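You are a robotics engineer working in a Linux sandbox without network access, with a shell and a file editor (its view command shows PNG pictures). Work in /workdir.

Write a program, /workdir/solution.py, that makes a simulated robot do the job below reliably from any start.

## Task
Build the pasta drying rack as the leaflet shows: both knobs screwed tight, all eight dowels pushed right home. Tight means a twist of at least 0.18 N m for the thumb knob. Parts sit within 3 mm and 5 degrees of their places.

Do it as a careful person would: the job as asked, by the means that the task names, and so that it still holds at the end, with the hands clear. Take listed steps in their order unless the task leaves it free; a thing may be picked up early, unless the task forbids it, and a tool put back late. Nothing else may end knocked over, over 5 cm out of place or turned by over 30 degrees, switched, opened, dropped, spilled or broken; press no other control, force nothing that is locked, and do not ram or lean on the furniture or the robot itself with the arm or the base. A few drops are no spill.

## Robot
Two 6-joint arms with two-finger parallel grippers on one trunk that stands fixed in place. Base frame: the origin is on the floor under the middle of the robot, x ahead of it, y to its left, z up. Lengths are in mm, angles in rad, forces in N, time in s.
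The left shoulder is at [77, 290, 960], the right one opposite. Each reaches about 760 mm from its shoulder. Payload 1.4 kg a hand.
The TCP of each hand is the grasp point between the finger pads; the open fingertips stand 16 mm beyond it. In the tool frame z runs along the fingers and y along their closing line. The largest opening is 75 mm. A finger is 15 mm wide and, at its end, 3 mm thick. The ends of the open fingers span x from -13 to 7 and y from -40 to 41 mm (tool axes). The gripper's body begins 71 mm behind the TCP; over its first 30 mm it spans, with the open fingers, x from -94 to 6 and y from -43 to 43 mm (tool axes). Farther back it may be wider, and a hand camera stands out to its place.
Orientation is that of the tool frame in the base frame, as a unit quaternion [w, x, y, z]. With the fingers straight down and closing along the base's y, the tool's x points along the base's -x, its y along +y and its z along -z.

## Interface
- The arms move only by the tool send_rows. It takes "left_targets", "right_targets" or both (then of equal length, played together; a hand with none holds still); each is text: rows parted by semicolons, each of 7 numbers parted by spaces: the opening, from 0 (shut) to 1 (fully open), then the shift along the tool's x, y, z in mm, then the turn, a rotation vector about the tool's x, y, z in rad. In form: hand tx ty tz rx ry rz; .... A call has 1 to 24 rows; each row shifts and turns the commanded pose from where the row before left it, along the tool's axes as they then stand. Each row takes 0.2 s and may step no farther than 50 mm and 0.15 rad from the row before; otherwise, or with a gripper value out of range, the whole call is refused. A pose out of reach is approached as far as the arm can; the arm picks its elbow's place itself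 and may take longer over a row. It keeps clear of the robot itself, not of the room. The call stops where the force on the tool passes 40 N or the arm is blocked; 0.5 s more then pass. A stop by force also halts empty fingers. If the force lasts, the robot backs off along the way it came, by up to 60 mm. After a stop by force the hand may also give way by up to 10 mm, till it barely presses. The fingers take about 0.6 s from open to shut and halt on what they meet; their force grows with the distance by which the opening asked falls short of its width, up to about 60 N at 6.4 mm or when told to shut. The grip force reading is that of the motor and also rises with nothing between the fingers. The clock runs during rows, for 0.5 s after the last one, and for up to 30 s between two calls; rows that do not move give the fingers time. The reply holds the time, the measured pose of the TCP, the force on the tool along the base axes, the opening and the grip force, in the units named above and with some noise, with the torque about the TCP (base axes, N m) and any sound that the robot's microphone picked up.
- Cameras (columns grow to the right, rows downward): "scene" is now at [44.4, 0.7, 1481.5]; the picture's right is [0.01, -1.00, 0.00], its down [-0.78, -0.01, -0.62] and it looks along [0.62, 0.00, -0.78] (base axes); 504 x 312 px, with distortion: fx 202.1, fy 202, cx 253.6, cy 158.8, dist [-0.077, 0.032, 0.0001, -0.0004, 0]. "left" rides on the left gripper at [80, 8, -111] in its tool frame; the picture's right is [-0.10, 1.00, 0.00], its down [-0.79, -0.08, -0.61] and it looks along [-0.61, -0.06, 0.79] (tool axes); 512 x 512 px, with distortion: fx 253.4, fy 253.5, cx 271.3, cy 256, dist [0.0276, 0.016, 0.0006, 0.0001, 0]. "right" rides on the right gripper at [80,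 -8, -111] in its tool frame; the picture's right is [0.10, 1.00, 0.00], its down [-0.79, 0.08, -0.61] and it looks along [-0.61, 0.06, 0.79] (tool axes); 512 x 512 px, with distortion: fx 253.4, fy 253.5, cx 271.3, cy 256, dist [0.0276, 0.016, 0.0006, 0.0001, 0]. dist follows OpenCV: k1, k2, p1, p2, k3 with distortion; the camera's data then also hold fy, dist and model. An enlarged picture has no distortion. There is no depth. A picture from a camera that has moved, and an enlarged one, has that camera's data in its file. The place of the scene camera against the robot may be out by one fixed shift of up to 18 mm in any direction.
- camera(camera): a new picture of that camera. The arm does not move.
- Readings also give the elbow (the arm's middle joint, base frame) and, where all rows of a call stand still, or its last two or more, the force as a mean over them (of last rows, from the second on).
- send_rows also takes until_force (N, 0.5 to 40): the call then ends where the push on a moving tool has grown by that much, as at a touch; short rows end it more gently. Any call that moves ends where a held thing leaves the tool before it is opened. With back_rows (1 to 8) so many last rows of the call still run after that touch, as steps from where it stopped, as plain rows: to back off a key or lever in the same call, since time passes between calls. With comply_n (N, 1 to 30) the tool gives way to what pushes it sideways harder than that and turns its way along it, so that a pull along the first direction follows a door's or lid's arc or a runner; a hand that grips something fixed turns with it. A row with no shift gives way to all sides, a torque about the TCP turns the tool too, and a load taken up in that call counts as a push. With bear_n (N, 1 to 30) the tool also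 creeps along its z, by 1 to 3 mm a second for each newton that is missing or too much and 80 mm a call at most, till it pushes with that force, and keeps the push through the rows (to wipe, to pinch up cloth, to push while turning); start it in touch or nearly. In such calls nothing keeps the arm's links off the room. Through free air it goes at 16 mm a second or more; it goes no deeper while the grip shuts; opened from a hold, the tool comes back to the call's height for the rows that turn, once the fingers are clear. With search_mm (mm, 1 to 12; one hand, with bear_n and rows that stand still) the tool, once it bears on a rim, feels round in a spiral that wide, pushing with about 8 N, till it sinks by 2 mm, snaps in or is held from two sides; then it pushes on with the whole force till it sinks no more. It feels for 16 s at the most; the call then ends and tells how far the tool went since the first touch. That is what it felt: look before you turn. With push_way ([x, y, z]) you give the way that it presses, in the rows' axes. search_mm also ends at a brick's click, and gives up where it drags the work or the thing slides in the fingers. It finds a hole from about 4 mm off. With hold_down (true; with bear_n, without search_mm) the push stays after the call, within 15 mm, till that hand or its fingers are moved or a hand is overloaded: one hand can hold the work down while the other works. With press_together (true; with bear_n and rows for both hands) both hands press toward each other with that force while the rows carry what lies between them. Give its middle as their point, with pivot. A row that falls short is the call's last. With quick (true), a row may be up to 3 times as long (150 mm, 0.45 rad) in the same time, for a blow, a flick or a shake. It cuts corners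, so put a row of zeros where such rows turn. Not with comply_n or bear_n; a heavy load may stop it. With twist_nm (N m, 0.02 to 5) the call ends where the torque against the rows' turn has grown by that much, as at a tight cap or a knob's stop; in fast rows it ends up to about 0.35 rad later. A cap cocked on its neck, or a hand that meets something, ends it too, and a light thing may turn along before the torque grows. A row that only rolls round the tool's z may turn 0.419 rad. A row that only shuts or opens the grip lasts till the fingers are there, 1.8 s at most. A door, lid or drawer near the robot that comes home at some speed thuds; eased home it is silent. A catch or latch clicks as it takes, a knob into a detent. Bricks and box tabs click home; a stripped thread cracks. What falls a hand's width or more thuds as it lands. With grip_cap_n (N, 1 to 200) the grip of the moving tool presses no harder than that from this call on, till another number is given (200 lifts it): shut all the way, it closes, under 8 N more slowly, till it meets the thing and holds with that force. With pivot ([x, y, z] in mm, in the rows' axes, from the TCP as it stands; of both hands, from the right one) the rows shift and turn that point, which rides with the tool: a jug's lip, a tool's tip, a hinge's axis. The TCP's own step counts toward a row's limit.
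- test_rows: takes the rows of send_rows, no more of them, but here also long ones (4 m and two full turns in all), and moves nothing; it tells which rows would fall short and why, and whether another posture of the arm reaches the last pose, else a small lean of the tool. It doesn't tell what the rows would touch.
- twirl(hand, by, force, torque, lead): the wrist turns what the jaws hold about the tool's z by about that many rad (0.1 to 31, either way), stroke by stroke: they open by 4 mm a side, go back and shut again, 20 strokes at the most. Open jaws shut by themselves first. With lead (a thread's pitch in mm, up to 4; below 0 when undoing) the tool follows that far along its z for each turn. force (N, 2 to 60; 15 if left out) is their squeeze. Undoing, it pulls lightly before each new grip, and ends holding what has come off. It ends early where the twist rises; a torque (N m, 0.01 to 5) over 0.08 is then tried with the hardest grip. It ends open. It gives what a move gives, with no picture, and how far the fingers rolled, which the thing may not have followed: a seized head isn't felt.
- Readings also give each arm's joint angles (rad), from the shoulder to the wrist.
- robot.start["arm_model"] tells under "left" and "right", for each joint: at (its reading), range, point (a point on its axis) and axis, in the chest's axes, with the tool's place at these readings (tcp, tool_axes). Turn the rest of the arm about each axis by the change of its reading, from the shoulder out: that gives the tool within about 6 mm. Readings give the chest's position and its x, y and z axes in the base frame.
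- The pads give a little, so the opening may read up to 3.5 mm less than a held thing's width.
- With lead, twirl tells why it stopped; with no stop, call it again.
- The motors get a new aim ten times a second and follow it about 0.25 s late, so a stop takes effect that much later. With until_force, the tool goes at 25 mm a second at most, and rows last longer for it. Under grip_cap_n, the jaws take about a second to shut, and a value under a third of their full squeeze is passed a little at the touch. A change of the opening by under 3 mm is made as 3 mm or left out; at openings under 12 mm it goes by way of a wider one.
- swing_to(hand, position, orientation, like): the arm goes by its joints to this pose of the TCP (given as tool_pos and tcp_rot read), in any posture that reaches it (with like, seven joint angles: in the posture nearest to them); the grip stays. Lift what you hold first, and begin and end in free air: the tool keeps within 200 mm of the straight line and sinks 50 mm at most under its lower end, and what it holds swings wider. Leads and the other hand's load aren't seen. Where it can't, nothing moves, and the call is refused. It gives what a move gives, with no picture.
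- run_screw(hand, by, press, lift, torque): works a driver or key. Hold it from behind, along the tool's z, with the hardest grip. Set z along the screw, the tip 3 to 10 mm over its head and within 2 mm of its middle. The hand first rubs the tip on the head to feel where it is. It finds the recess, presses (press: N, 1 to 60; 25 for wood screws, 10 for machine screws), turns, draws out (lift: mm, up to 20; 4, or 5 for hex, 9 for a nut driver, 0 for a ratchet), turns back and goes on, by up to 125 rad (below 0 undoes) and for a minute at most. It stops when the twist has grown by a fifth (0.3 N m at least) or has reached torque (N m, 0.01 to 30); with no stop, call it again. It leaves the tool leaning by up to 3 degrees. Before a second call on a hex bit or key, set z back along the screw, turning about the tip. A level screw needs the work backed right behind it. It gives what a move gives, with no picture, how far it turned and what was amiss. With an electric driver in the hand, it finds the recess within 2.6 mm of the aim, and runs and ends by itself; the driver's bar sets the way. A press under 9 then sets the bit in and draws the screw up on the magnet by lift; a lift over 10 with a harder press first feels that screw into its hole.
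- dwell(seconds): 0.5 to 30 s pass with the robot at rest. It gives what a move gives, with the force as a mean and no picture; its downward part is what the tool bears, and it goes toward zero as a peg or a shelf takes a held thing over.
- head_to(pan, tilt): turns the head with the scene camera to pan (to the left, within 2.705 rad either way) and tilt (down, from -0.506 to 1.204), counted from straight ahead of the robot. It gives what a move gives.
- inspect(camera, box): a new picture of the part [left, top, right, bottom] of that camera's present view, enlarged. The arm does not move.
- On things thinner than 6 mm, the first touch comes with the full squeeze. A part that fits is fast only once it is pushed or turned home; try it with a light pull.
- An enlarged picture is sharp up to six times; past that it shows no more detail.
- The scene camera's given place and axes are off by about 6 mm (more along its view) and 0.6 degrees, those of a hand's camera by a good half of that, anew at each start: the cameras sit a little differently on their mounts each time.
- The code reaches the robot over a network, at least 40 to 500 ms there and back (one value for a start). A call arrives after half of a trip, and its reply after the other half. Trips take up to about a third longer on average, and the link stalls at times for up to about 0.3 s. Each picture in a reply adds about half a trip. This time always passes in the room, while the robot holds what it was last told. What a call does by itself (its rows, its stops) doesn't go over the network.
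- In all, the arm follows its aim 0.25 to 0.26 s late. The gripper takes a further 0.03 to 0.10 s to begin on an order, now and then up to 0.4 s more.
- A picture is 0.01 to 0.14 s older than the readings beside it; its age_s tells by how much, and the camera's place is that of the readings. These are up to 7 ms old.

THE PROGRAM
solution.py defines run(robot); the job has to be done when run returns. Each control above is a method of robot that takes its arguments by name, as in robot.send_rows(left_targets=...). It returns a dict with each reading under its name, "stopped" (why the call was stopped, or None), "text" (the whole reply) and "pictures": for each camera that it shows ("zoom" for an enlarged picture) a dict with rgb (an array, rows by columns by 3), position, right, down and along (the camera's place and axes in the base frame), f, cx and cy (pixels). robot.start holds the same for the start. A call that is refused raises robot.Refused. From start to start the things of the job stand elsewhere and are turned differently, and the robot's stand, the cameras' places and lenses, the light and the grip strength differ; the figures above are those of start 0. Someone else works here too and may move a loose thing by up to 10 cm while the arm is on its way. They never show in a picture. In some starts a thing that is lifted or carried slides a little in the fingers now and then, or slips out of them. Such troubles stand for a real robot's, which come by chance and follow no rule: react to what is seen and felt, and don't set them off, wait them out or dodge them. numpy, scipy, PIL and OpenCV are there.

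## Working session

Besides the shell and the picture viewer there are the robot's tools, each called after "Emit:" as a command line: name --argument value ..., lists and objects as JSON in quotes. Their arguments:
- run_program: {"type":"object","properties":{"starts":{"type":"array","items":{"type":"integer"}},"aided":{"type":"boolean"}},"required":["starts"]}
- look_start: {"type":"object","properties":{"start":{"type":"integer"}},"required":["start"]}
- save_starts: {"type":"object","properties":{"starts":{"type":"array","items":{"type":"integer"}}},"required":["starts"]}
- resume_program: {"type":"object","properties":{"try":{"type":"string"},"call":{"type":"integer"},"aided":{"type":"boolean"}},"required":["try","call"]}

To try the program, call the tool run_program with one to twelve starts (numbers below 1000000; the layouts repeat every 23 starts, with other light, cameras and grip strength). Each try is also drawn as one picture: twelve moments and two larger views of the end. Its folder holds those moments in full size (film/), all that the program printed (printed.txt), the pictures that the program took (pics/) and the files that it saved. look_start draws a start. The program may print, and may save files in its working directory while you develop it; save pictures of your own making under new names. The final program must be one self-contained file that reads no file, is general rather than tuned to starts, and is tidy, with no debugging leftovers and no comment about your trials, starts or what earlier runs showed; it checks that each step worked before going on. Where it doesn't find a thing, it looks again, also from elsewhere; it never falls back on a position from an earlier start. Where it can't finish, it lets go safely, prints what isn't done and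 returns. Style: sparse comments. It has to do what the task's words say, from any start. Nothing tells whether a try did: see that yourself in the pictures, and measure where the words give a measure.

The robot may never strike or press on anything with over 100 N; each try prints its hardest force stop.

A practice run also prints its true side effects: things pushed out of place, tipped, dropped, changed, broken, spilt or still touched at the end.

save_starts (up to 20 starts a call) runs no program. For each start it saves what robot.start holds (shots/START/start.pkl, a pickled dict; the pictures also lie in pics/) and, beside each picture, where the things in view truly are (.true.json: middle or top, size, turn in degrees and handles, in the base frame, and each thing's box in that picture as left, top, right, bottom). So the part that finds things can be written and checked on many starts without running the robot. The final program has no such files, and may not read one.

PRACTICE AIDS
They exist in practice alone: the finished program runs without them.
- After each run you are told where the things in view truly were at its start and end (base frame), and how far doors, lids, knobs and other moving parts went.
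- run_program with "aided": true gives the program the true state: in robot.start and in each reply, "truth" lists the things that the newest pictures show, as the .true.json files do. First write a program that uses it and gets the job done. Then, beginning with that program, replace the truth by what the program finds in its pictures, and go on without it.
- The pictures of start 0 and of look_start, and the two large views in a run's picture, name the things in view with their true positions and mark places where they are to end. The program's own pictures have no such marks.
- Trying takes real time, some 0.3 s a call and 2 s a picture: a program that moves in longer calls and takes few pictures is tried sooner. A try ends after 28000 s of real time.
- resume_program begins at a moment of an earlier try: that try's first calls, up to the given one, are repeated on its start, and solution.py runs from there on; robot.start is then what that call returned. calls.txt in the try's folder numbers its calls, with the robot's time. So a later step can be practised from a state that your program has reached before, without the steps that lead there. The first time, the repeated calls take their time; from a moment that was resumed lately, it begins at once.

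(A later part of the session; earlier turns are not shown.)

```bash
cd /workdir; cat src/j_feed.py src/l_run.py; cat dev/driver.txt dev/dbg.py
```

```text
from i_hand import *

HOVER = 28.0


class Feed:
    """Leads a held part along a line to its seat on the rack, and learns on the way what friction and sag leave over.

    Distances count from home, against the way in.
    """

    def __init__(self, job, arm, base, seat, ways=()):
        self.job, self.arm, self.body, self.base, self.seat = job, arm, arm.held, base, seat
        self.shape, self.trim, self.probe = self.body.shape, np.zeros(6), np.zeros(3)
        self.tip, self.ways = np.mean(self.shape.tips, 0), ways
        self.out = self.distance()

    def goal(self):
        return shift(self.probe) @ self.base.pose() @ self.seat

    def way(self):
        return self.goal()[:3, :3] @ self.shape.way

    def mouths(self):
        return apply(self.goal(), self.shape.tips) - self.way() * self.shape.depth

    def miss(self):
        G, X = self.goal(), self.body.pose()
        return apply(G, self.tip) - apply(X, self.tip), gap(X, G)[1]

    def distance(self):
        return self.miss()[0] @ self.way()

    def aside(self):
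        return self.miss()[0] - self.way() * self.distance()

    def doubt(self):
        """How far the tip may be off across the way."""
        H = skew(self.way()) @ self.body.rows_against(self.base, self.tip)
        return np.sqrt(np.linalg.eigvalsh(H @ self.body.filter.P @ H.T).max())

    def hand(self, out, side=0.0):
        G = self.goal()
        X = shift(self.trim[:3] + side - self.way() * out) @ turn_about(apply(G, self.tip), self.trim[3:]) @ G
        return self.job.hand_for(self.arm, self.body, X)

    def aim(self, out, force=0.0, side=0.0):
        return self.job.aim_for(self.arm, self.hand(out, side), [(self.way() * force, self.body.point(*self.tip))])

    def move(self, out, force=0.0, pace=10.0):
        self.out = out
        return self.job.play(self.arm, self.job.steps(self.arm.aim, self.aim(out, force), pace, 0.04))

    def look(self, wide=False):
        """Measures the part against the rack; either may have shifted."""
        job, body = self.job, self.body
        hands = [self.arm.camera, job.other(self.arm).camera]
        views = job.pictures(np.vstack([apply(body.pose(), self.shape.corners), self.mouths()]),
                             [job.world.head] + hands[:1 + wide], 20)
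        for mouth, tip in zip(self.mouths(), apply(body.pose(), self.shape.tips)) if not wide else ():
            views += job.pictures([mouth + self.way() * 25, tip - self.way() * 40], hands, 30)
        if agreement(job.find_rack(views, scales=(1, 10, 40))) < 0.55:
            raise Trouble("the rack is not where it should be")
        if not job.find_held(self.arm, views, (CREEPS, SLID, SLID * 3)[:2 + wide]):
            raise Trouble(f"the {body.name} is not where it should be")

    def is_in(self, leeway=0.0):
        """Whether the tips are in; if so, that tells where they are."""
        if self.distance() > self.shape.depth - 3 or np.linalg.norm(self.aside()) > 3 + leeway * self.doubt():
            return False
        across = np.eye(3) - np.outer(self.way(), self.way())
        self.body.filter.measure(across @ self.body.rows_against(self.base, self.tip), self.aside(), 0.4)
        return True

    def arrive(self, *wishes):
        """Brings the part before its seat and has the other hand's camera look on from each wish in turn."""
        job, watcher = self.job, self.job.other(self.arm)
        self.out = self.shape.depth + HOVER
        job.go(self.arm, self.hand(self.out))
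        busy = [job.hand_for(self.arm, self.body, self.goal() @ X) for X in self.ways]
        for number, wish in enumerate(wishes or [None]):
            if wish:
                job.vantage(watcher, self.mouths(), watcher.sign * wish[0], *wish[1:], keep_off=busy)
            if number == 0:
                self.look(wide=True)
            self.look()
            if self.doubt() < 0.3:
                break

    def approach(self, until, step, gain, lag=9.0):
        """Steps on until so far from home; False if something holds it up."""
        while self.distance() > until:
            if self.distance() - self.out > lag:
                return False
            self.trim += gain * np.r_[self.aside(), self.miss()[1]]
            self.move(self.out - step)
        return True

    def line_up(self, anew=False):
        self.move(self.shape.depth + (15 if anew else 20))
        self.approach(self.shape.depth + 9, 2.0, 0.35)
        if not anew:
            self.look()
        return self.approach(self.shape.depth + 2.5, 1.2, 0.22)

    def wiggle(self, force, radius):
        u = unit(np.cross(self.way(), [0.6, 0.5, 0.6]))
        turns = np.linspace(0, 0.999, 17)[1:]
        sides = [(u * np.cos(t * 4.5 * np.pi) + np.cross(self.way(), u) * np.sin(t * 4.5 * np.pi)) * radius * np.sin(t * np.pi) ** 0.6
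                 for t in turns]
        self.move(self.distance() - 3, force)
        self.job.play(self.arm, [self.aim(self.out, force, side) for side in sides])

    def feel_in(self, drags):
        """Sets the tips on the rim and draws them lightly across it; once they sink they are no longer steered."""
        depth, free, stuck = self.shape.depth, self.trim.copy(), 0
        self.approach(depth - 5, 2.0, 0.0, 6.5)
        while self.distance() > depth - 5 and drags > 0 and stuck < 4:
            if self.distance() < depth - 1.1:
                stuck += 1
                self.trim[:3] = 0.5 * (self.trim[:3] + free[:3] - self.aside())
                self.move(self.distance() - 4, 0.4 * stuck)
            else:
                drags -= 1
                self.trim[:3] += 0.6 * self.aside()
                self.move(self.distance() - 2.5, 0.5)
        self.trim[:3] = free[:3] - self.aside()
        self.move(self.distance() - 1.5)
        return free

    def enter(self, drags=7):
        """Brings the tips in. A touch on the rim tells their depth, which sharpens the pictures for the next try."""
        depth = self.shape.depth
        for attempt in range(10):
            self.line_up(attempt > 0)
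            free = self.feel_in(drags)
            self.probe = np.zeros(3)
            self.look()
            if self.is_in():
                return
            if abs(self.distance() - depth) < 1.0:
                rows = self.way() @ self.body.rows_against(self.base, self.tip)
                self.body.filter.measure(rows, self.distance() - depth + 0.2, 0.25)
            if self.distance() < depth - 1.1:
                self.probe = -self.aside()
            elif attempt >= 1:
                u = unit(np.cross(self.way(), [0.6, 0.5, 0.6]))
                self.probe = rot(self.way() * 2.4 * attempt) @ u * (0.7 + 0.1 * attempt)
            self.move(self.distance() + 4)
            self.trim = free
        raise Trouble(f"the {self.body.name} would not go in")

    def press_home(self):
        """Pushes the part home, or at least so far in that it can be let go."""
        for attempt in range(4):
            if attempt:
                self.trim[:3] = -self.aside() + 0.5 * (self.trim[:3] + self.aside())
                self.wiggle(self.shape.push, 2.5)
            self.approach(0.0, 3.0, 0.0, 6.0)
            self.move(self.distance() - 2, self.shape.push)
            self.move(self.distance() - 1.5)
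            self.look()
            if not self.is_in(2) or self.distance() < 1.2 + 0.25 * attempt:
                break
        if self.distance() > self.shape.depth - 9 or not self.is_in(2):
            raise Trouble(f"the {self.body.name} would not go home")

    def back_out(self):
        """Draws the part clear of the rack; False if it sticks there."""
        while self.distance() < self.shape.depth + 15:
            self.move(max(self.out, self.distance()) + 4)
            if self.out - self.distance() > 12:
                self.move(self.distance())
                return False
        return True

    def holds_fast(self):
        """Lifts the part a little and sees whether the rack comes along."""
        job, X, level = self.job, self.arm.aim, self.distance()
        for _ in range(6):
            if self.distance() < level + 2:
                job.nudge(self.arm, -self.way() * 2.5)
        views = job.pictures([self.mouths()[0] + EZ * 25, self.mouths()[0] - EZ * 45], None, 30)
        before = job.world.filter.snapshot()
        job.beam.loosen(spread((0.3, 0.3, 2), (0.3, 1, 0.2)))
        job.world.fit(views, [self.body, job.beam])
        risen = apply(inv(job.beam.pose()), self.body.point())[2] - BEAM[2] / 2 - (STUD_TOP - POST_TOP - BEAM[2])
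        job.world.filter.restore(before)
        print('   pull: hand rose', round(self.distance() - level, 2), 'from', round(level, 2), 'risen', round(risen, 2), 'aim', gap(X, self.arm.aim)[0])
        if risen > 1.5:
            return False
        job.play(self.arm, [X])
        return True
from k_build import *


class Job(Builder):
    def prepare(self):
        self.park_both()
        self.find_work_board()
        self.list_parts()
        self.take_stock(lambda: True)
        for arm in (self.left, self.right):
            self.calibrate(arm)
        self.take_stock(lambda: all(body.known for body in self.parts()))

    def to_do(self):
        """The steps that are left, in the leaflet's order, as (words, method, arguments)."""
        steps = [(f"pushing a {body.name} home", self.confirm, (body,)) for body in self.rack() if body in self.unconfirmed]
        steps += [("a post", self.set_post, ()) for post in self.posts if not post.fitted]
        steps += [("the beam", self.set_beam, ())] * (not self.beam.fitted)
        steps += [("a knob", self.set_knob, (post,)) for post in sorted(self.posts, key=lambda post: -post.value[0, 3])
                  if not any(knob.parent is post for knob in self.tight)]
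        filled = [self.seats[dowel][:2, 3] for dowel in self.dowels if dowel.fitted]
        steps += [(f"a dowel from the {words}", self.set_dowel, (x, side)) for words, side in (("left", 1), ("right", -1))
                  for x in HOLES if not any(at == x and y * side > 0 for at, y in filled)]
        steps += [(f"straightening a {body.name}", self.straighten, (body,)) for body in self.askew]
        return steps + [("a last look", self.look_over, ())] * (not self.looked_over)

    def free_hands(self):
        feed, engaged, self.feed, self.engaged = self.feed, self.engaged, None, None
        if feed is not None and feed.arm.held is feed.body and not feed.back_out():
            self.let_go(feed)
        if engaged is not None:
            self.draw_back(*engaged)

    def recover(self):
        self.free_hands()
        self.park_both()
        self.reseat()
        self.take_stock(lambda: all(body.known for body in self.parts()))

    def build(self):
        in_a_row = in_all = 0
        while self.to_do():
            try:
                if in_a_row:
                    self.recover()
                if not self.foot.known:
                    raise Trouble("the foot was not found")
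                _, step, arguments = self.to_do()[0]
                step(*arguments)
                in_a_row = 0
            except Trouble as trouble:
                print('TROUBLE', trouble)
                in_a_row, in_all = in_a_row + 1, in_all + 1
                if in_a_row > 5 or in_all > 30:
                    raise
        self.park_both()

    def report(self):
        crooked = [body.name for body, offset in self.offsets.items() if abs(offset) > 2.2]
        print("The rack is built; the knobs took", " and ".join(f"{twist:.2f}" for twist in self.tight.values()), "N m.")
        if crooked:
            print("Not done: straightening a", " and a ".join(crooked))

    def stand_down(self):
        """Leaves things as safely as it can."""
        laying_down = [lambda arm=arm: arm.held and self.lay_down(arm) for arm in (self.left, self.right)]
        for action in (self.free_hands, *laying_down, self.park_both):
            try:
                action()
            except Trouble as trouble:
                print("While standing down:", trouble)


def run(robot):
    job = Job(robot)
    try:
        job.prepare()
        job.build()
        job.report()
    except Trouble as trouble:
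        left = [words for words, _, _ in job.to_do()] if job.board else ["the whole rack"]
        print(f"Stopped because {trouble}. Not done: {', '.join(left) or 'moving the hands clear'}.")
        job.stand_down()
import sys; sys.path.insert(0,'/workdir/dev')
from dbg import *
def run(robot): whole(robot)
VERBOSE=False
import re,sys,pickle,time,os,glob,traceback; sys.path.insert(0,'/workdir/src')
import importlib
last=sorted(glob.glob('/workdir/src/[a-z]_*.py'))[-1]
globals().update({k:v for k,v in vars(importlib.import_module(os.path.basename(last)[:-3])).items() if not k.startswith('__')})
from mont import montage
np.set_printoptions(precision=2,suppress=True,linewidth=200)
def overlay(w,view,bodies=None):
    bodies=[b for b in bodies or w.bodies if b.known and b.shape.colour]
    im=view.rgb.astype(np.uint8).copy()
    s=w.matches(view,bodies,3)
    for u,o,st,sg in zip(s['uv'],s['offset'],s['strength'],s['sigma']):
        ok=st>.2 and abs(o)<0.8+1.3*sg
        cv2.circle(im,tuple((u*16).astype(int).tolist()),14,(0,255,0) if ok else (255,0,255),-1,cv2.LINE_AA,4)
    return im
CENTRE={'post':(0,0,112),'knob':(0,0,8.5),'board':(0,0,2)}
def compare(job,names=None):
    out=[]
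    for b in job.world.bodies:
        if not b.shape.colour or not b.known or (names and b.name not in names): continue
        c=b.point(*CENTRE.get(b.name,(0,0,0)))
        ts=[t for t in job.truth.values() if t['name'].endswith(b.name)]
        if ts:
            t=min(ts,key=lambda t:np.linalg.norm(c-t['centre']))
            out.append('%s %s'%(b.name,np.round(c-t['centre'],1)))
    print('  est-true:',' '.join(out))
def watch(job,pics=True,fits=True):
    """Logs fits, calls and overlays of a job."""
    job.truth={}; job.count=0; job.nfit=0; t0=time.time()
    os.makedirs('ov',exist_ok=True)
    fit=job.world.fit; call=job.call
    def call2(name,**k):
        r=call(name,**k); job.count+=1
        if r.get('truth') is not None and 'pictures' in r and r['pictures']:
            if job.truth_clock!=job.reply['clock']: job.truth={}
            job.truth_clock=job.reply['clock']
            for t in r['truth']: job.truth[t['name'],tuple(t['centre'])]=t
        if any(w in r.get('text','') for w in ('thud','click','crack','sound')): print('  [%d] HEARD'%job.count,[l for l in r['text'].split('\n') if any(w in l for w in ('thud','click','crack','sound'))])
        if r.get('stopped'): print('  [%d] STOPPED'%job.count,r['stopped'])
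        if name in ('send_rows','swing_to'):
            odd=[l for l in r['text'].split('\n') if l.strip() and not l.startswith(('left_','right_','chest','head','clock','truth'))]
            a=job.world.arms[k.get('hand') or ('left' if 'left_targets' in k else 'right')]
            d,w=gap(a.read_pose,a.aim)
            if VERBOSE or any(re.search('short|reach|limit|clear|block|stop',l) for l in odd) or np.linalg.norm(d)>16: print('  [%d] TEXT'%job.count,a.side,'lag',d.round(1),(w/DEG).round(1),'q',a.q.round(2),odd)
        return r
    def fit2(views,bodies=None,*a):
        t=time.time(); rep=fit(views,bodies,*a); job.nfit+=1
        if fits: print('  fit%d [%d] %s t=%.0f (%.1fs) s=%.1f'%(job.nfit,job.count,'+'.join(v.camera.name[0]+'%.0f'%(v.f[0]/250) for v in views),job.reply['clock'],time.time()-t,job.world.surprise),' '.join('%s:%.2f/%d'%(b.name[:2],a,n) for b,(a,n) in rep.items() if n>2))
        if pics:
            for i,v in enumerate(views): cv2.imwrite('ov/%03d_%d.jpg'%(job.nfit,i),overlay(job.world,v,bodies)[:,:,::-1],[1,92])
        return rep
    job.truth_clock=-1; job.call=call2; job.world.fit=fit2; job.world.surprise=0
def arms(job):
    for a in (job.left,job.right):
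        sd=np.sqrt(np.diag(job.world.filter.P))
        print('  ',a.side,a.value[:3],a.value[3:14]/DEG,'sd',sd[a.index][:3],sd[a.index][3:14]/DEG,'cam',a.camera.value[:3,3],sd[a.camera.index][:3],a.camera.cast)
def save(job,name):
    """Checkpoint for resume_program."""
    d={k:v for k,v in job.__dict__.items() if k not in ('robot','call')}
    fit=job.world.__dict__.pop('fit')
    os.makedirs('/workdir/ck',exist_ok=True)
    pickle.dump(d,open('/workdir/ck/%s.pkl'%name,'wb'))
    job.world.fit=fit
    print('CHECKPOINT',name,'call',job.count,'t',job.reply['clock'])
def load(cls,robot,name,**k):
    job=cls.__new__(cls); job.__dict__.update(pickle.load(open('/workdir/ck/%s.pkl'%name,'rb'))); job.robot=robot
    c,n=job.count,job.nfit
    print('LOADED',name,'call',c,'t',job.reply['clock'],'robot t',robot.start.get('clock'))
    watch(job,**k); job.count,job.nfit=c,n
    return job
def st(job,a,tag=''):
    r=job.reply
    print('  [%d] %s pos'%(job.count,tag),a.pose()[:3,3],'lag',gap(a.read_pose,a.aim)[0],gap(a.read_pose,a.aim)[1]/DEG,'F',job.force(a),'M',r[a.side+'_moment'],'w',a.width,r[a.side+'_finger_force'])
def say(job):
    print('   >>',' | '.join(l for l in job.reply['text'].split('\n') if not l.startswith(('left_','right_','chest','head'))))
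def tofile():
    sys.stdout=open('log.txt','w',buffering=1)
def steps(job):
    """Logs each step with a checkpoint before it."""
    def wrap_step(name):
        method=getattr(type(job),name)
        def step(*a):
            own={k:job.__dict__.pop(k) for k in STEPS}
            d={k:v for k,v in job.__dict__.items() if k not in ('robot','call','feed','cpu')}
            fit=job.world.__dict__.pop('fit'); pickle.dump(d,open('ck%d.pkl'%job.count,'wb')); job.world.fit=fit
            job.__dict__.update(own)
            print('STEP',name,[x for x in a if not isinstance(x,Body)],'call',job.count,'t %.0f'%job.reply['clock'],'real %.0f'%(time.time()-T0))
            try:
                r=method(job,*a)
                if name=='look_over': verdict(job,'LOOK')
                return r
            except Trouble:
                print('   at',' < '.join('%s:%d'%(f.name,f.lineno) for f in traceback.extract_tb(sys.exc_info()[2])[::-1][:5]),'call',job.count); raise
        return step
    T0=time.time()
    for name in STEPS: setattr(job,name,wrap_step(name))
STEPS=('set_post','set_beam','set_knob','set_dowel','recover','confirm','look_over','straighten')
def resume(robot,run,call,**k):
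    job=Job.__new__(Job); job.__dict__.update(pickle.load(open(glob.glob('/workdir/runs/%s*/ck%d.pkl'%(run,call))[0],'rb'))); job.robot=robot; job.feed=None
    if 'board' in job.__dict__: job.world.board=job.__dict__.pop('board')
    for b in job.world.bodies:
        if b.shape is not None: b.shape=type(b.shape)()
    if 'askew' not in job.__dict__:
        job.askew=[]; job.offsets={}; job.nudges=Counter(); job.engaged=None; job.first_views=job.__dict__.get('first_views',[])
        for d in job.dowels:
            if d.fitted:
                S=job.seats[d]; new=job.dowel_seat(round(S[0,3]),np.sign(S[1,3])); U=inv(S)@new
                d.relabel(U); job.seats[d]=new; job.holds[d]=(job.holds[d][0],inv(U)@job.holds[d][1])
    if isinstance(job.tight,set): job.tight={k:0 for k in job.tight}
    job.askew=list(job.askew); job.offsets=job.__dict__.get('offsets',{})
    c,n=job.count,job.nfit
    print('LOADED call',c,'t',job.reply['clock'],'robot t',robot.start.get('clock'))
    watch(job,**k); job.count,job.nfit=c,n; steps(job)
    return job
def whole(robot,job=None,**k):
    tofile(); trace()
    try:
        if job is None:
            job=Job(robot); watch(job,**k); steps(job); job.prepare(); compare(job); arms(job)
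        else: job=job()
        job.build(); job.report(); print('FINISHED call',job.count,'t',job.reply['clock']); verdict(job)
    except Exception: traceback.print_exc(file=sys.stdout)
    sys.stdout.flush(); sys.stdout=sys.__stdout__
    print(''.join(l for l in open('log.txt') if l.startswith(('TROUBLE','The rack','Not done','FINISHED','Traceback')) or 'STOPPED' in l or 'Error' in l))
def fs(f,tag=''):
    a=f.arm; j=f.job
    print('  [%d] %s out %.1f dist %.1f aside'%(j.count,tag,f.out,f.distance()),f.aside().round(1),'ang',(f.miss()[1]/DEG).round(1),'trim',f.trim[:3].round(1),(f.trim[3:]/DEG).round(1),'F',j.force(a),'w %.1f'%a.width)
def trace():
    lk=Feed.look
    def look(self,*a,**k):
        try: lk(self,*a,**k)
        finally:
            print('   look dist %.1f aside'%self.distance(),self.aside().round(1),'doubt %.2f'%self.doubt(),'in hand',self.body.value[:3,3].round(1),(rotvec(self.body.value[:3,:3])/DEG).round(1))
    Feed.look=look
    mv=Feed.move
    def move(self,out,force=0.0,*a,**k):
        r=mv(self,out,force,*a,**k); fs(self,'F%g'%force); return r
    Feed.move=move
def truth(job,names):
    job.view(job.world.head); compare(job,names)
    print('  true:',[(t['name'][-5:],t['centre'],t['yaw'],t['tilt']) for t in job.truth.values() if t['name'].split()[-1] in names])

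def verdict(job,tag='FINISHED'):
    job.view(job.world.head); T=list(job.truth.values()); g=lambda n:[t for t in T if t['name'].endswith(n)]
    if not g('beam') or not all(d.fitted for d in job.dowels): return
    c=np.array(g('beam')[0]['centre']); R=job.beam.pose()[:3,:3]
    D=np.array(sorted([R.T@(np.array(t['centre'])-c) for t in g('dowel')],key=lambda p:(p[1]<0,-p[0])))
    if len(D)!=8: print(tag,'truth dowels',D); return
    E=np.c_[D[:,0]-HOLES*2,np.abs(D[:,1])-77,D[:,2]]
    order=sorted(job.dowels,key=lambda d:(job.seats[d][1,3]<0,-job.seats[d][0,3]))
    print(tag,'truth lean',(c-g('foot')[0]['centre'])[:2],'knobs z',[t['centre'][2] for t in g('knob')],'side',E[:,0].round(1),'out',E[:,1].round(),'z',E[:,2].round())
    if tag=='LOOK': print('LOOK  est. lean %.1f'%job.beam.value[1,3],'side',np.array([d.value[0,3]-job.seats[d][0,3] for d in order]).round(1),'yaws',[t['yaw'] for t in sorted(g('dowel'),key=lambda t:((R.T@(np.array(t['centre'])-c))[1]<0,-t['centre'][0]))],g('beam')[0]['yaw'])
```

```bash
cd /workdir; cat src/k_build.py
```

```text
from j_feed import *

POST_SEAT = FOOT[2] / 2 - TENON
BEAM_SEAT = shift(0, 0, POST_SEAT + POST_TOP + BEAM[2] / 2)
BEST_PLACE = np.array([415.0, 0.0])
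FIRM_TWIST, BEARING_DOWN = 0.33, 3.5

POST_GRIPS = [(abs(pitch - 35) / 300, pose(tool_axes(0, pitch * DEG), (-3, 0, 142))) for pitch in (35, 27, 18, 8)]
BEAM_GRIPS = [(abs(pitch - 52) / 300 + abs(x + 5) / 300, pose(tool_axes(0, pitch * DEG), (x, 0, 6)))
              for pitch in (52, 46, 40, 58, 64) for x in (-5, -25, 15, 35)]
KNOB_GRIPS = [(abs(pitch - 50) / 400, corner_at(tool_axes(0, pitch * DEG), EZ * 3)) for pitch in (50, 44, 38, 56)]
DOWEL_GRIPS = [(abs(pitch - 75) / 300 + (10 - deep) / 60, corner_at(tool_axes(0, pitch * DEG), -EZ * deep))
               for pitch in (75, 65, 85) for deep in (10, 3.5)]
NUDGE_GRIPS = {"beam": np.array([pose(tool_axes(0, pitch * DEG), (-108, 0, 4)) for pitch in (20, 30, 40, 50, 60)]),
               "dowel": np.array([turned(EX, roll) @ corner_at(tool_axes(0, pitch * DEG), (-50, 0, -10))
                                  for roll in range(-50, 51, 10) for pitch in range(35, 86, 10)])}


class Builder(Handler):
    """The steps of the leaflet."""

    def __init__(self, robot):
        super().__init__(robot)
        self.seats, self.holds, self.wound, self.offsets, self.askew, self.nudges = {}, {}, {}, {}, [], Counter()
        self.tight, self.unconfirmed, self.looked_over = {}, set(), False
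        self.feed = self.engaged = None

    def bring(self, bodies, grips, base, seats, ways=()):
        """Takes up a loose one of the bodies for one of the (cost, seat) choices; returns its feed."""
        bodies = [body for body in bodies if not body.fitted]
        shape = bodies[0].shape
        ways = [shift(-shape.way * out) for out in (shape.depth + HOVER, shape.depth, 0)] + list(ways)
        for arm in (self.left, self.right):
            if arm.held and arm.held.name != bodies[0].name:
                self.lay_down(arm)
            elif arm.held:
                bodies = [arm.held]
        for _ in range(8):
            goals = [(cost, [base.pose() @ seat @ X for X in ways]) for cost, seat in seats]
            choice, holder = self.plan(bodies, grips, goals), self.holder(bodies)
            try:
                if choice:
                    arm, body, symmetry, grip, k = choice
                    print('   plan', arm.side, body.name, body.point(), grip[:3, 3], grip[:3, 2], k)
                    body.relabel(symmetry)
                    if not holder:
                        self.take(arm, body, grip)
                    self.feed = Feed(self, arm, base, seats[k][1], ways)
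                    return self.feed
                if holder:
                    self.regrip(holder, grips, goals)
                else:
                    self.fetch(bodies, grips, goals)
            except Moved:
                continue
        raise Trouble(f"the {bodies[0].name} could not be taken in a way that suits its place")

    def leave(self, feed):
        """Counts a part as sitting in its seat, until a look tells otherwise."""
        arm, body, out = feed.arm, feed.body, min(feed.distance(), feed.shape.depth)
        self.holds[body], self.seats[body] = (arm, inv(body.value)), feed.seat
        self.feed = arm.held = None
        body.fitted, self.looked_over = True, False
        self.seat(body, feed.base, out * (out > 2))
        if body not in self.knobs:
            self.unconfirmed.add(body)

    def let_go(self, feed):
        self.leave(feed)
        self.draw_back(feed.arm, feed.shape.opening)

    def slipped(self, arm, body):
        feed = self.feed
        if feed and feed.body is body and body not in self.knobs and np.linalg.norm(feed.miss()[0]) < body.shape.depth + 12:
            self.leave(feed)
            self.engaged = arm, body.shape.opening
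        else:
            super().slipped(arm, body)

    def standing_out(self, body, views=None):
        """Measures how far a fitted part is from home; None if it is not to be seen there."""
        way = body.shape.way
        if views is None:
            views = self.pictures(apply(body.pose(), body.shape.corners), None, 30)
            self.find_rack(views, body)

        def guess(out):
            self.seat(body, body.parent, out)
            body.loosen(spread(np.abs(way) * 1.2, 0))

        guesses = [lambda out=out: guess(out) for out in range(0, 16, 3)]
        if agreement(self.world.fit_best(views, [body], guesses, 0.12, judge=lambda: self.world.support(views, body, way))) < 0.5:
            self.seat(body, body.parent)
            return None
        out = -(apply(inv(self.seats[body]) @ body.value, body.shape.pivot) - body.shape.pivot) @ way
        print('   standing out', body.name, round(out, 2), round(self.world.support(views, body, way), 2))
        return out

    def confirm(self, body):
        """Makes sure that a part is home, and takes hold of it for another push if it is not."""
        arm, grip = self.holds[body]
        self.draw_near(arm, body, grip)
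        for limit in (2.0, 2.2, 2.6):
            out = self.standing_out(body)
            if out is None:
                self.park_both()
                out = self.standing_out(body)
            if out is None:
                self.lose(body)
                raise Trouble(f"the {body.name} has left its place")
            if out < limit:
                break
            base = body.parent
            self.take(arm, body, grip, 0)
            self.feed = Feed(self, arm, base, self.seats[body])
            self.feed.look()
            self.feed.press_home()
            self.let_go(self.feed)
        else:
            raise Trouble(f"the {body.name} does not stay home")
        self.unconfirmed.remove(body)
        if body not in self.dowels:
            body.pin(np.zeros(3), EZ, self.seats[body][2, 3], 0.1)
        for post in self.posts if body is self.beam else ():
            self.seats[post] = inv(BEAM_SEAT) @ self.seats[post]
            self.seat(post, self.beam)

    def look_over(self):
        """A last look at the whole rack, with the hands clear."""
        self.park_both()
        self.reseat()
        views = self.pictures(np.vstack([apply(body.pose(), body.shape.corners) for body in self.rack()]), [self.world.head], 15)
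        for side in (1, -1):
            views += self.pictures([self.beam.point(x, side * y, 0) for x in (-110, 110) for y in (-25, 160)], [self.world.head], 10)
        if agreement(self.find_rack(views, scales=(1, 10, 40))) < 0.55:
            raise Trouble("the rack is not where it should be")
        for dowel in self.dowels:
            out = self.standing_out(dowel, views)
            if out is None or out > 2:
                self.unconfirmed.add(dowel)
        self.offsets = {body: (inv(self.seats[body]) @ body.value)[1, 3] for body in [self.beam] + self.dowels}
        print('   askew', np.array(list(self.offsets.values())).round(1))
        self.askew = [body for body, offset in self.offsets.items()
                      if abs(offset) > (1.5 if body is self.beam else 1.0) + 0.25 * self.nudges[body]]
        self.looked_over = True

    def straighten(self, body):
        """Pushes a part that has swung sideways in its seat back in line, with one finger."""
        shape, side = body.shape, np.sign(self.offsets[body])
        self.askew.remove(body)
        self.nudges[body] += 1
        line = lambda: body.parent.pose() @ self.seats[body] @ shape.settled(0)
        grips, opening, options = shift(0, -2 * side, 0) @ NUDGE_GRIPS[body.name], shape.opening + 5, []
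        for arm in (self.left, self.right):
            Q, margin = arm.ik(line() @ grips)
            merit = np.minimum(self.room(arm, ignore=[body], width=opening, alone=True).clearance(Q) / 40, ease(margin))
            options.append((merit.max(), arm, grips[merit.argmax()]))
        merit, arm, grip = max(options, key=lambda option: option[0])
        print('   straighten', arm.side, body.name, self.seats[body][:2, 3], side, round(merit, 2), grip[:3, 2])
        if merit < 0.03:
            return
        self.looked_over = False
        self.go(arm, self.stand_off(arm, line() @ grip), opening)
        self.find_rack(self.pictures(apply(self.beam.pose(), self.beam.shape.corners), [arm.camera, self.world.head], 60))
        self.engaged = arm, opening
        self.reach_in(arm, line() @ grip)
        self.find_rack(self.pictures(apply(self.beam.pose(), self.beam.shape.corners), [arm.camera], 60))
        toward = np.sign(side * grip[1, 1])
        middle = apply(inv(arm.pose()) @ line(), apply(grip, (0, 0, 8)) * (1, 0, 0))[1]
        print('   nudge', round(toward * middle, 2))
        self.grip(arm, shape.width + max(2 * toward * middle, 1.0))
        self.engaged = None
        self.draw_back(arm, opening)

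    def better_place(self, arm, seat):
        """Where the arms can work best on the rack, among the places to which the held post can slide the foot."""
        start, (lo, hi) = self.foot.pose(), self.foot.shape.boxes[0]
        others = np.vstack([apply(b.pose(), b.shape.balls()[:, :3]) for b in self.world.bodies
                            if b.known and b.parent is self.board and b is not self.foot])
        apart = lambda X: box_distance(others, X, lo, hi).min()
        cost = lambda X: np.linalg.norm((X[:2, 3] - BEST_PLACE) * (1, 0.6)) + 0.12 * np.linalg.norm(gap(start, X)[0]) \
            + 3 * abs(heading(X) / DEG) + 0.15 * max(48 - apart(X), 0) ** 2
        targets = [flat(start[:3, 3] + (dx, dy, 0), heading(start) * keep)
                   for dx in range(-220, 61, 10) for dy in range(-140, 141, 10) for keep in (0, 0.3, 0.6, 1)]
        targets = [X for X in targets if self.inside(inv(self.board.pose()) @ X)[0] > 70]
        room = self.room(arm, ignore=self.rack() + [arm.held], alone=True)
        for target in sorted(targets, key=cost):
            path = [between(start, target, t) for t in np.linspace(0, 1, 12)]
            Q, margin = arm.ik(np.array([self.hand_for(arm, arm.held, X @ seat) for X in path]))
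            if min(map(apart, path)) > min(apart(start) - 2, 20) and margin.min() > 0.03 and room.clearance(Q).min() > 8:
                return target
        return start

    def slide_foot(self, feed):
        arm, post, seat = feed.arm, feed.body, feed.seat
        start, target, trim = self.foot.pose(), self.better_place(arm, seat), np.zeros(4)
        d, w = gap(start, target)
        if np.linalg.norm(d) < 15 and abs(w[2]) < 4 * DEG:
            return
        self.park(self.other(arm))
        count = int(max(np.linalg.norm(d) / 20, abs(w[2]) / 0.1)) + 1
        for k in range(1, count + 4):
            wanted = between(start, target, min(k / count, 1)) @ seat
            X = shift(trim[:3]) @ wanted @ flat((0, 0, 0), trim[3])
            pull = unit(d) * 1.2 * (k <= count)
            self.play(arm, self.steps(arm.aim, self.aim_for(arm, self.hand_for(arm, post, X), [(pull, post.point())]), 5, 0.03))
            self.find_held(arm, self.pictures(apply(post.pose(), post.shape.corners), [arm.camera], 25), (CREEPS, SLID))
            miss, turn = gap(post.pose(), wanted)
            trim += 0.4 * np.r_[miss[:2], 0, turn[2]]
            now = inv(self.board.pose()) @ post.pose() @ inv(seat)
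            self.foot.place(self.board, flat(np.r_[now[:2, 3], FOOT[2] / 2], heading(now)), spread((2, 2, 0.1), (0.06, 0.06, 2)))
            if np.linalg.norm(miss) > 15:
                break
        feed.trim[:], feed.out = 0, 0.0
        with suppress(Trouble):
            feed.look(wide=True)
        if feed.distance() > 2:
            feed.press_home()

    def set_post(self):
        taken = [self.seats[post][0, 3] for post in self.posts if post.fitted]
        seats = [(0.03 * (x < 0) + 0.02 * abs(quarter), shift(x, 0, POST_SEAT) @ turned(EZ, 90 * quarter))
                 for x in (POST_SPAN, -POST_SPAN) if x not in taken for quarter in (-1, 0, 1)]
        feed = self.bring(self.posts, POST_GRIPS, self.foot, seats)
        feed.arrive((80, 18, 240), (50, 42, 240))
        feed.enter()
        feed.press_home()
        if feed.distance() < 2:
            self.slide_foot(feed)
        self.let_go(feed)

    def set_beam(self):
        feed = self.bring([self.beam], BEAM_GRIPS, self.foot, [(0, BEAM_SEAT)])
        feed.arrive((75, -8, 270), (35, -5, 270))
        feed.enter()
        feed.press_home()
        self.let_go(feed)

    def start_knob(self, post):
        """Sets a knob on a stud and turns it till it holds against a pull."""
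        seats = [(0, shift(0, 0, STUD_TOP) @ X) for X in Knob.symmetries]
        feed = self.bring(self.knobs, KNOB_GRIPS, post, seats, [turned(EZ, -25), turned(EZ, -50)])
        arm, knob = feed.arm, feed.body
        self.wound[knob] = 0.0
        feed.arrive((30, 12, 240), (90, 12, 240))
        for _ in range(5):
            feed.line_up()
            feed.approach(-4.0, 1.5, 0.0, 7.0)
            feed.look()
            print('   knob rests', feed.distance(), feed.aside())
            if np.linalg.norm(feed.aside()) > 2.5 + 2 * feed.doubt():
                continue
            top, X = feed.mouths()[0], shift(feed.aside()) @ arm.pose()
            swing = np.array([turn_about(top, -EZ * a * DEG) @ X for a in range(6, 67, 6)])
            Q, margin = arm.ik(swing)
            free = (margin > 0.03) & (self.room(arm, ignore=[knob]).clearance(Q) > 1)
            swing = swing[:max(np.r_[free, False].argmin(), 4)]
            self.play(arm, [self.aim_for(arm, Y, [(-EZ * 2, top)]) for Y in swing] + [self.aim_for(arm, swing[-1])])
            print('   turned', len(swing) * 6)
            if feed.holds_fast():
                self.wound[knob] = len(swing) * 6 * DEG
                self.let_go(feed)
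                return
        raise Trouble("the knob would not take the thread")

    def knob_hand(self, knob, yaw, pitch):
        return corner_at(tool_axes(yaw, pitch), knob.point() + EZ * 4)

    def widest_swing(self, knob):
        """The best (arm, pitch, first heading, last heading) for strokes round a knob."""
        yaws, swings = np.arange(150, -151, -3) * DEG, []
        for arm in (self.left, self.right):
            room = self.room(arm, ignore=[knob], width=knob.shape.opening, alone=True)
            for pitch in np.array([40, 35, 45, 30, 50]) * DEG:
                good = np.ones(len(yaws), bool)
                for dip, least in ((0, 0.06), (4 * DEG, -1)):
                    Q, margin = arm.ik(np.array([self.knob_hand(knob, yaw, pitch - dip) for yaw in yaws]))
                    good &= (margin > least) & (room.clearance(Q) > 2)
                ends = np.flatnonzero(np.diff(np.r_[0, good, 0])).reshape(-1, 2)
                for first, last in ends:
                    spare = max(last - first - 32, 0) // 2
                    swings.append((last - first - 2 * spare + 0.1 * spare - abs(pitch / DEG - 40) * 0.15, arm, pitch,
                                   yaws[first + spare], yaws[last - 1 - spare]))
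        if not swings or max(s[0] for s in swings) < 6:
            raise Trouble("no hand can turn the knob")
        return max(swings, key=lambda swing: swing[0])[1:]

    def look_at_knob(self, arm, knob):
        """Finds the knob and the rack, which may have turned along with it; returns the gap under the knob."""
        views = self.pictures([knob.point() + EZ * 25, knob.point() - EZ * 35], [arm.camera], 30)

        def admit(scale, turn):
            knob.loosen(spread((0.05, 0.05, 0.3), 0))
            self.foot.loosen(NUDGED * scale)
            self.foot.loosen(spread(0, (0, 0, turn)), flat(knob.point()))

        report = self.world.fit_best(views, self.rack(), [lambda: admit(2, 0), lambda: admit(20, 0), lambda: admit(20, 7)])
        if report.get(knob, (0, 0))[0] < 0.4 or agreement(report) < 0.55:
            raise Trouble("the knob is not where it should be")
        return knob.value[2, 3] - POST_TOP - BEAM[2]

    def twist(self, arm, X):
        """The hand's twist on a knob, by the motors' torque and by how far the wrist trails the pose X."""
        return (self.reply[arm.side + "_moment"][2] - gap(arm.read_pose, self.aim_for(arm, X))[1][2] / DEG * 0.26) / 2

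    def screw_down(self, knob):
        arm, pitch, first, last = self.widest_swing(knob)
        print('   swing', arm.side, pitch / DEG, first / DEG, last / DEG)
        hand, opening = lambda yaw: self.knob_hand(knob, yaw, pitch), knob.shape.opening - 4
        yaws, trim, twists = np.linspace(first, last, int((first - last) / 0.12) + 2), np.zeros(3), []
        self.park(self.other(arm))
        self.go(arm, self.stand_off(arm, hand(first)), opening)
        self.look_at_knob(arm, knob)
        self.line(arm, hand(first), 10)
        self.engaged = arm, opening
        for stroke in range(150):
            self.settle(arm, hand(first), 3.0)
            to_go = THREAD_TURNS - self.wound[knob] / (2 * np.pi)
            if stroke % 2 == 0 or to_go < 1.5:
                seen = self.look_at_knob(arm, knob)
                trim += 0.4 * gap(arm.pose(), hand(first))[0]
                print('   stroke', stroke, 'to go', round(to_go, 2), 'gap', round(seen, 2), 'trim', trim)
            if to_go < -2:
                break
            if min(to_go, seen) - (first - last) / (2 * np.pi) > 0.4 and not twists:
                self.grip(arm, 0, [self.aim_for(arm, hand(yaw)) for yaw in yaws[1:]])
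            elif twist := self.feel_for_stop(arm, knob, hand, first, last, twists):
                if seen > 2.5:
                    raise Trouble("the knob binds before it is down")
                self.engaged, self.tight[knob] = None, twist
                self.draw_back(arm, opening)
                return
            if arm.width < knob.shape.width - 6:
                raise Trouble("the fingers missed the knob")
            self.wound[knob] += first - last
            knob.value[2, 3] -= (first - last) / (2 * np.pi)
            self.grip(arm, opening, [self.aim_for(arm, shift(trim + EZ * 4 * (k > 1)) @ hand(yaws[k])) for k in range(len(yaws) - 1)[::-1]])
        raise Trouble("the knob does not get tight")

    def feel_for_stop(self, arm, knob, hand, first, last, twists):
        """One stroke in small steps. Returns the twist once it has risen firmly over that of free running, else 0.

        The hand bears down, so that the rack does not turn along on the board.
        """
        self.grip(arm, 0)
        yaw, rise, tight = first, np.zeros(1), False
        while yaw > last + 0.01 and not tight:
            yaw = max(yaw - (3.5 if rise[-1] > 0.08 or yaw == first else 8) * DEG, last)
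            self.play(arm, self.steps(arm.aim, self.aim_for(arm, hand(yaw), [(-EZ * BEARING_DOWN, knob.point())]), 12))
            twists.append(self.twist(arm, hand(yaw)))
            free = np.clip(np.percentile(twists, 35), 0.03, 0.22) if len(twists) > 5 else 0.12
            rise = np.array(twists[-8:]) - free
            print('      yaw %.0f twist %.2f free %.2f' % (yaw / DEG, twists[-1], free), self.reply[arm.side + "_moment"][2], self.force(arm))
            tight = rise[-1] > FIRM_TWIST and (rise > 0.2).sum() > 1 or (rise > 0.2).sum() > 5
        self.line(arm, hand(yaw + 1.5 * DEG * tight), 12)
        return rise.max() * tight

    def set_knob(self, post):
        if not any(knob.parent is post for knob in self.knobs):
            self.start_knob(post)
        self.screw_down(next(knob for knob in self.knobs if knob.parent is post))

    def dowel_seat(self, x, side, roll=0):
        return flat((x, side * (BEAM[1] / 2 - HOLE_DEPTH + DOWEL_HALF), 0), -side * np.pi / 2) @ turned(EX, roll)

    def set_dowel(self, x, side):
        seats = [(abs(roll) / 1500, self.dowel_seat(x, side, roll)) for roll in range(-70, 71, 10)]
        near = [dowel for dowel in self.dowels if (inv(self.foot.pose()) @ dowel.pose())[1, 3] * side > 0 and dowel.known and not dowel.fitted]
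        self.reseat()
        feed = self.bring(near or self.dowels, DOWEL_GRIPS, self.beam, seats)
        feed.body.relabel(inv(feed.seat) @ self.dowel_seat(x, side))
        feed.seat = self.dowel_seat(x, side)
        self.park(self.other(feed.arm))
        feed.arrive()
        feed.enter(0)
        feed.press_home()
        self.let_go(feed)
```

```bash
cd /workdir; for s in 236 248 243 252; do echo == $s; grep -n "STEP\|TROUBLE\|   at \|HEARD\|plan \|fetch\|lay down\|pass on" runs/057_start$s*/log.txt | head -24 | cut -c1-200; done; ls runs | tail -14; cat dev/ed.py
```

```text
== 236
107:STEP set_post [] call 78 t 72 real 126
108:   plan right post [ 573.4  -132.94  751.55] [ -3.   0. 142.] [ 0.82  0.   -0.57] 4
195:STEP confirm [] call 159 t 153 real 298
205:STEP set_post [] call 161 t 153 real 301
206:   plan right post [575.92 -52.81 751.  ] [ -3.   0. 142.] [ 0.89  0.   -0.45] 1
291:STEP confirm [] call 236 t 221 real 399
301:STEP set_beam [] call 239 t 222 real 405
302:   plan left beam [467.88 259.19 765.79] [-5.  0.  6.] [ 0.62  0.   -0.79] 0
308:   at mind_grips:157 < play:147 < travel:234 < go:228 < arrive:79 call 251
309:TROUBLE the beam slipped out of the fingers
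310:STEP recover [] call 251 t 244 real 430
338:STEP set_beam [] call 272 t 248 real 447
339:   plan left beam [502.81 223.83 766.07] [-5.  0.  6.] [ 0.62  0.   -0.79] 0
422:STEP confirm [] call 362 t 333 real 569
432:STEP set_knob [] call 365 t 333 real 581
433:   plan left knob [337.17 -73.01 750.94] [-7.34  0.   18.43] [ 0.72  0.   -0.69] 17
611:STEP set_knob [] call 531 t 619 real 864
612:   plan right knob [520.48 -70.79 750.83] [-5.69  0.   19.11] [ 0.64  0.   -0.77] 25
795:STEP set_dowel [63.0, 1] call 698 t 899 real 1154
796:   plan left dowel [372.38 384.12 764.97] [ 1.65 -0.    7.01] [ 0.26  0.   -0.97] 10
906:STEP confirm [] call 792 t 983 real 1259
916:STEP set_dowel [21.0, 1] call 794 t 983 real 1264
917:   plan left dowel [412.27 383.14 765.09] [ 1.65 -0.    7.01] [ 0.26  0.   -0.97] 8
1003:STEP confirm [] call 870 t 1056 real 1347
== 248
129:STEP set_post [] call 80 t 79 real 149
130:   plan right post [ 594.15 -237.4   751.98] [ -3.   0. 142.] [ 0.82  0.   -0.57] 4
460:   at enter:151 < set_post:226 < step:89 call 389
461:TROUBLE the post would not go in
462:STEP recover [] call 389 t 360 real 512
493:STEP set_post [] call 416 t 372 real 532
494:   plan right post [ 184.67 -496.98  876.64] [ 11.3   -0.11 151.05] [ 0.78  0.   -0.63] 4
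588:   at press_home:166 < slide_foot:218 < set_post:229 < step:89 call 480
589:TROUBLE the post would not go home
590:STEP recover [] call 480 t 442 real 617
627:STEP set_post [] call 511 t 457 real 640
628:   plan right post [ 183.13 -498.19  858.64] [ 12.46   0.12 167.49] [ 0.74 -0.   -0.67] 4
721:STEP confirm [] call 578 t 531 real 717
731:STEP set_post [] call 580 t 531 real 719
732:   plan right post [ 594.11 -157.2   751.67] [ -3.   0. 142.] [ 0.89  0.   -0.45] 1
819:STEP confirm [] call 658 t 609 real 806
829:STEP set_beam [] call 661 t 611 real 810
830:   plan right beam [412.99 150.57 766.82] [-5.  0.  6.] [ 0.69  0.   -0.72] 0
902:STEP confirm [] call 739 t 685 real 900
912:STEP set_knob [] call 742 t 685 real 906
913:   plan right knob [ 347.47 -155.91  751.38] [-8.91  0.   17.58] [ 0.79  0.   -0.62] 23
1142:STEP set_knob [] call 965 t 1033 real 1257
1143:   plan right knob [ 525.28 -198.34  751.44] [-5.69  0.   19.11] [ 0.64  0.   -0.77] 24
1330:STEP set_dowel [63.0, 1] call 1125 t 1320 real 1549
== 243
111:STEP set_post [] call 78 t 78 real 148
112:   plan right post [ 522.96 -205.82  751.63] [ -3.   0. 142.] [ 0.82  0.   -0.57] 1
208:STEP confirm [] call 162 t 172 real 308
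218:STEP set_post [] call 164 t 172 real 313
219:   plan right post [ 526.51 -125.48  751.58] [ -3.   0. 142.] [ 0.82  0.   -0.57] 2
280:STEP confirm [] call 221 t 232 real 387
290:STEP set_beam [] call 224 t 232 real 399
291:   plan left beam [458.5  114.01 767.14] [-5.  0.  6.] [ 0.62  0.   -0.79] 0
295:   at take:247 < bring:47 < set_beam:233 < step:89 call 227
296:TROUBLE the beam is not where it was
297:STEP recover [] call 227 t 239 real 407
325:STEP set_beam [] call 249 t 251 real 427
326:   plan left beam [446.37 169.64 766.84] [-5.  0.  6.] [ 0.62  0.   -0.79] 0
423:STEP confirm [] call 351 t 354 real 543
433:STEP set_knob [] call 354 t 354 real 548
434:   plan right knob [295.74 -96.69 751.58] [-7.34  0.   18.43] [ 0.72  0.   -0.69] 24
611:STEP set_knob [] call 518 t 651 real 828
612:   plan right knob [ 438.98 -110.2   751.47] [-5.69  0.   19.11] [ 0.64  0.   -0.77] 16
802:STEP set_dowel [63.0, 1] call 682 t 940 real 1099
803:   plan left dowel [328.27 313.62 765.44] [ 1.65 -0.    7.01] [ 0.26  0.   -0.97] 10
889:STEP confirm [] call 757 t 1018 real 1186
899:STEP set_dowel [21.0, 1] call 759 t 1018 real 1190
900:   plan left dowel [368.1  312.13 765.6 ] [ 1.65 -0.    7.01] [ 0.26  0.   -0.97] 9
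984:STEP confirm [] call 831 t 1095 real 1276
== 252
107:STEP set_post [] call 78 t 73 real 180
108:   plan right post [ 552.74 -251.57  752.34] [ -3.   0. 142.] [ 0.82  0.   -0.57] 1
190:STEP confirm [] call 152 t 148 real 291
200:STEP set_post [] call 154 t 148 real 297
201:   plan right post [ 552.46 -171.77  752.  ] [ -3.   0. 142.] [ 0.82  0.   -0.57] 2
262:STEP confirm [] call 210 t 202 real 367
272:STEP set_beam [] call 213 t 202 real 374
273:   plan left beam [427.24 107.49 767.34] [-5.  0.  6.] [ 0.69  0.   -0.72] 0
277:   at take:247 < bring:47 < set_beam:233 < step:89 call 216
278:TROUBLE the beam is not where it was
279:STEP recover [] call 216 t 209 real 389
311:STEP set_beam [] call 238 t 220 real 410
312:   plan left beam [501.35  93.32 767.03] [-5.  0.  6.] [ 0.69  0.   -0.72] 0
395:STEP confirm [] call 320 t 302 real 514
405:STEP set_knob [] call 323 t 302 real 519
406:   plan right knob [ 371.28 -184.52  752.32] [-7.34  0.   18.43] [ 0.72  0.   -0.69] 23
581:STEP set_knob [] call 483 t 578 real 788
582:   plan right knob [ 465.04 -151.43  752.33] [-5.69  0.   19.11] [ 0.64  0.   -0.77] 15
771:STEP set_dowel [63.0, 1] call 644 t 852 real 1047
772:   plan left dowel [332.05 256.05 766.43] [ 1.65 -0.    7.01] [ 0.26  0.   -0.97] 9
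832:STEP confirm [] call 694 t 896 real 1099
842:STEP set_dowel [21.0, 1] call 696 t 896 real 1103
843:   plan left dowel [371.73 256.57 766.83] [ 1.65 -0.    7.01] [ 0.26  0.   -0.97] 8
926:STEP confirm [] call 767 t 958 real 1179
056_start120
056_start127
057_start230
057_start231
057_start236
057_start238
057_start240
057_start241
057_start243
057_start244
057_start246
057_start247
057_start248
057_start252
def sub(f,a,b,n=1):
    f=f if '/' in f else __import__('glob').glob('/workdir/src/%s_*.py'%f)[0]
    s=open(f).read(); assert a in s,(f,a); open(f,'w').write(s.replace(a,b,n))
```

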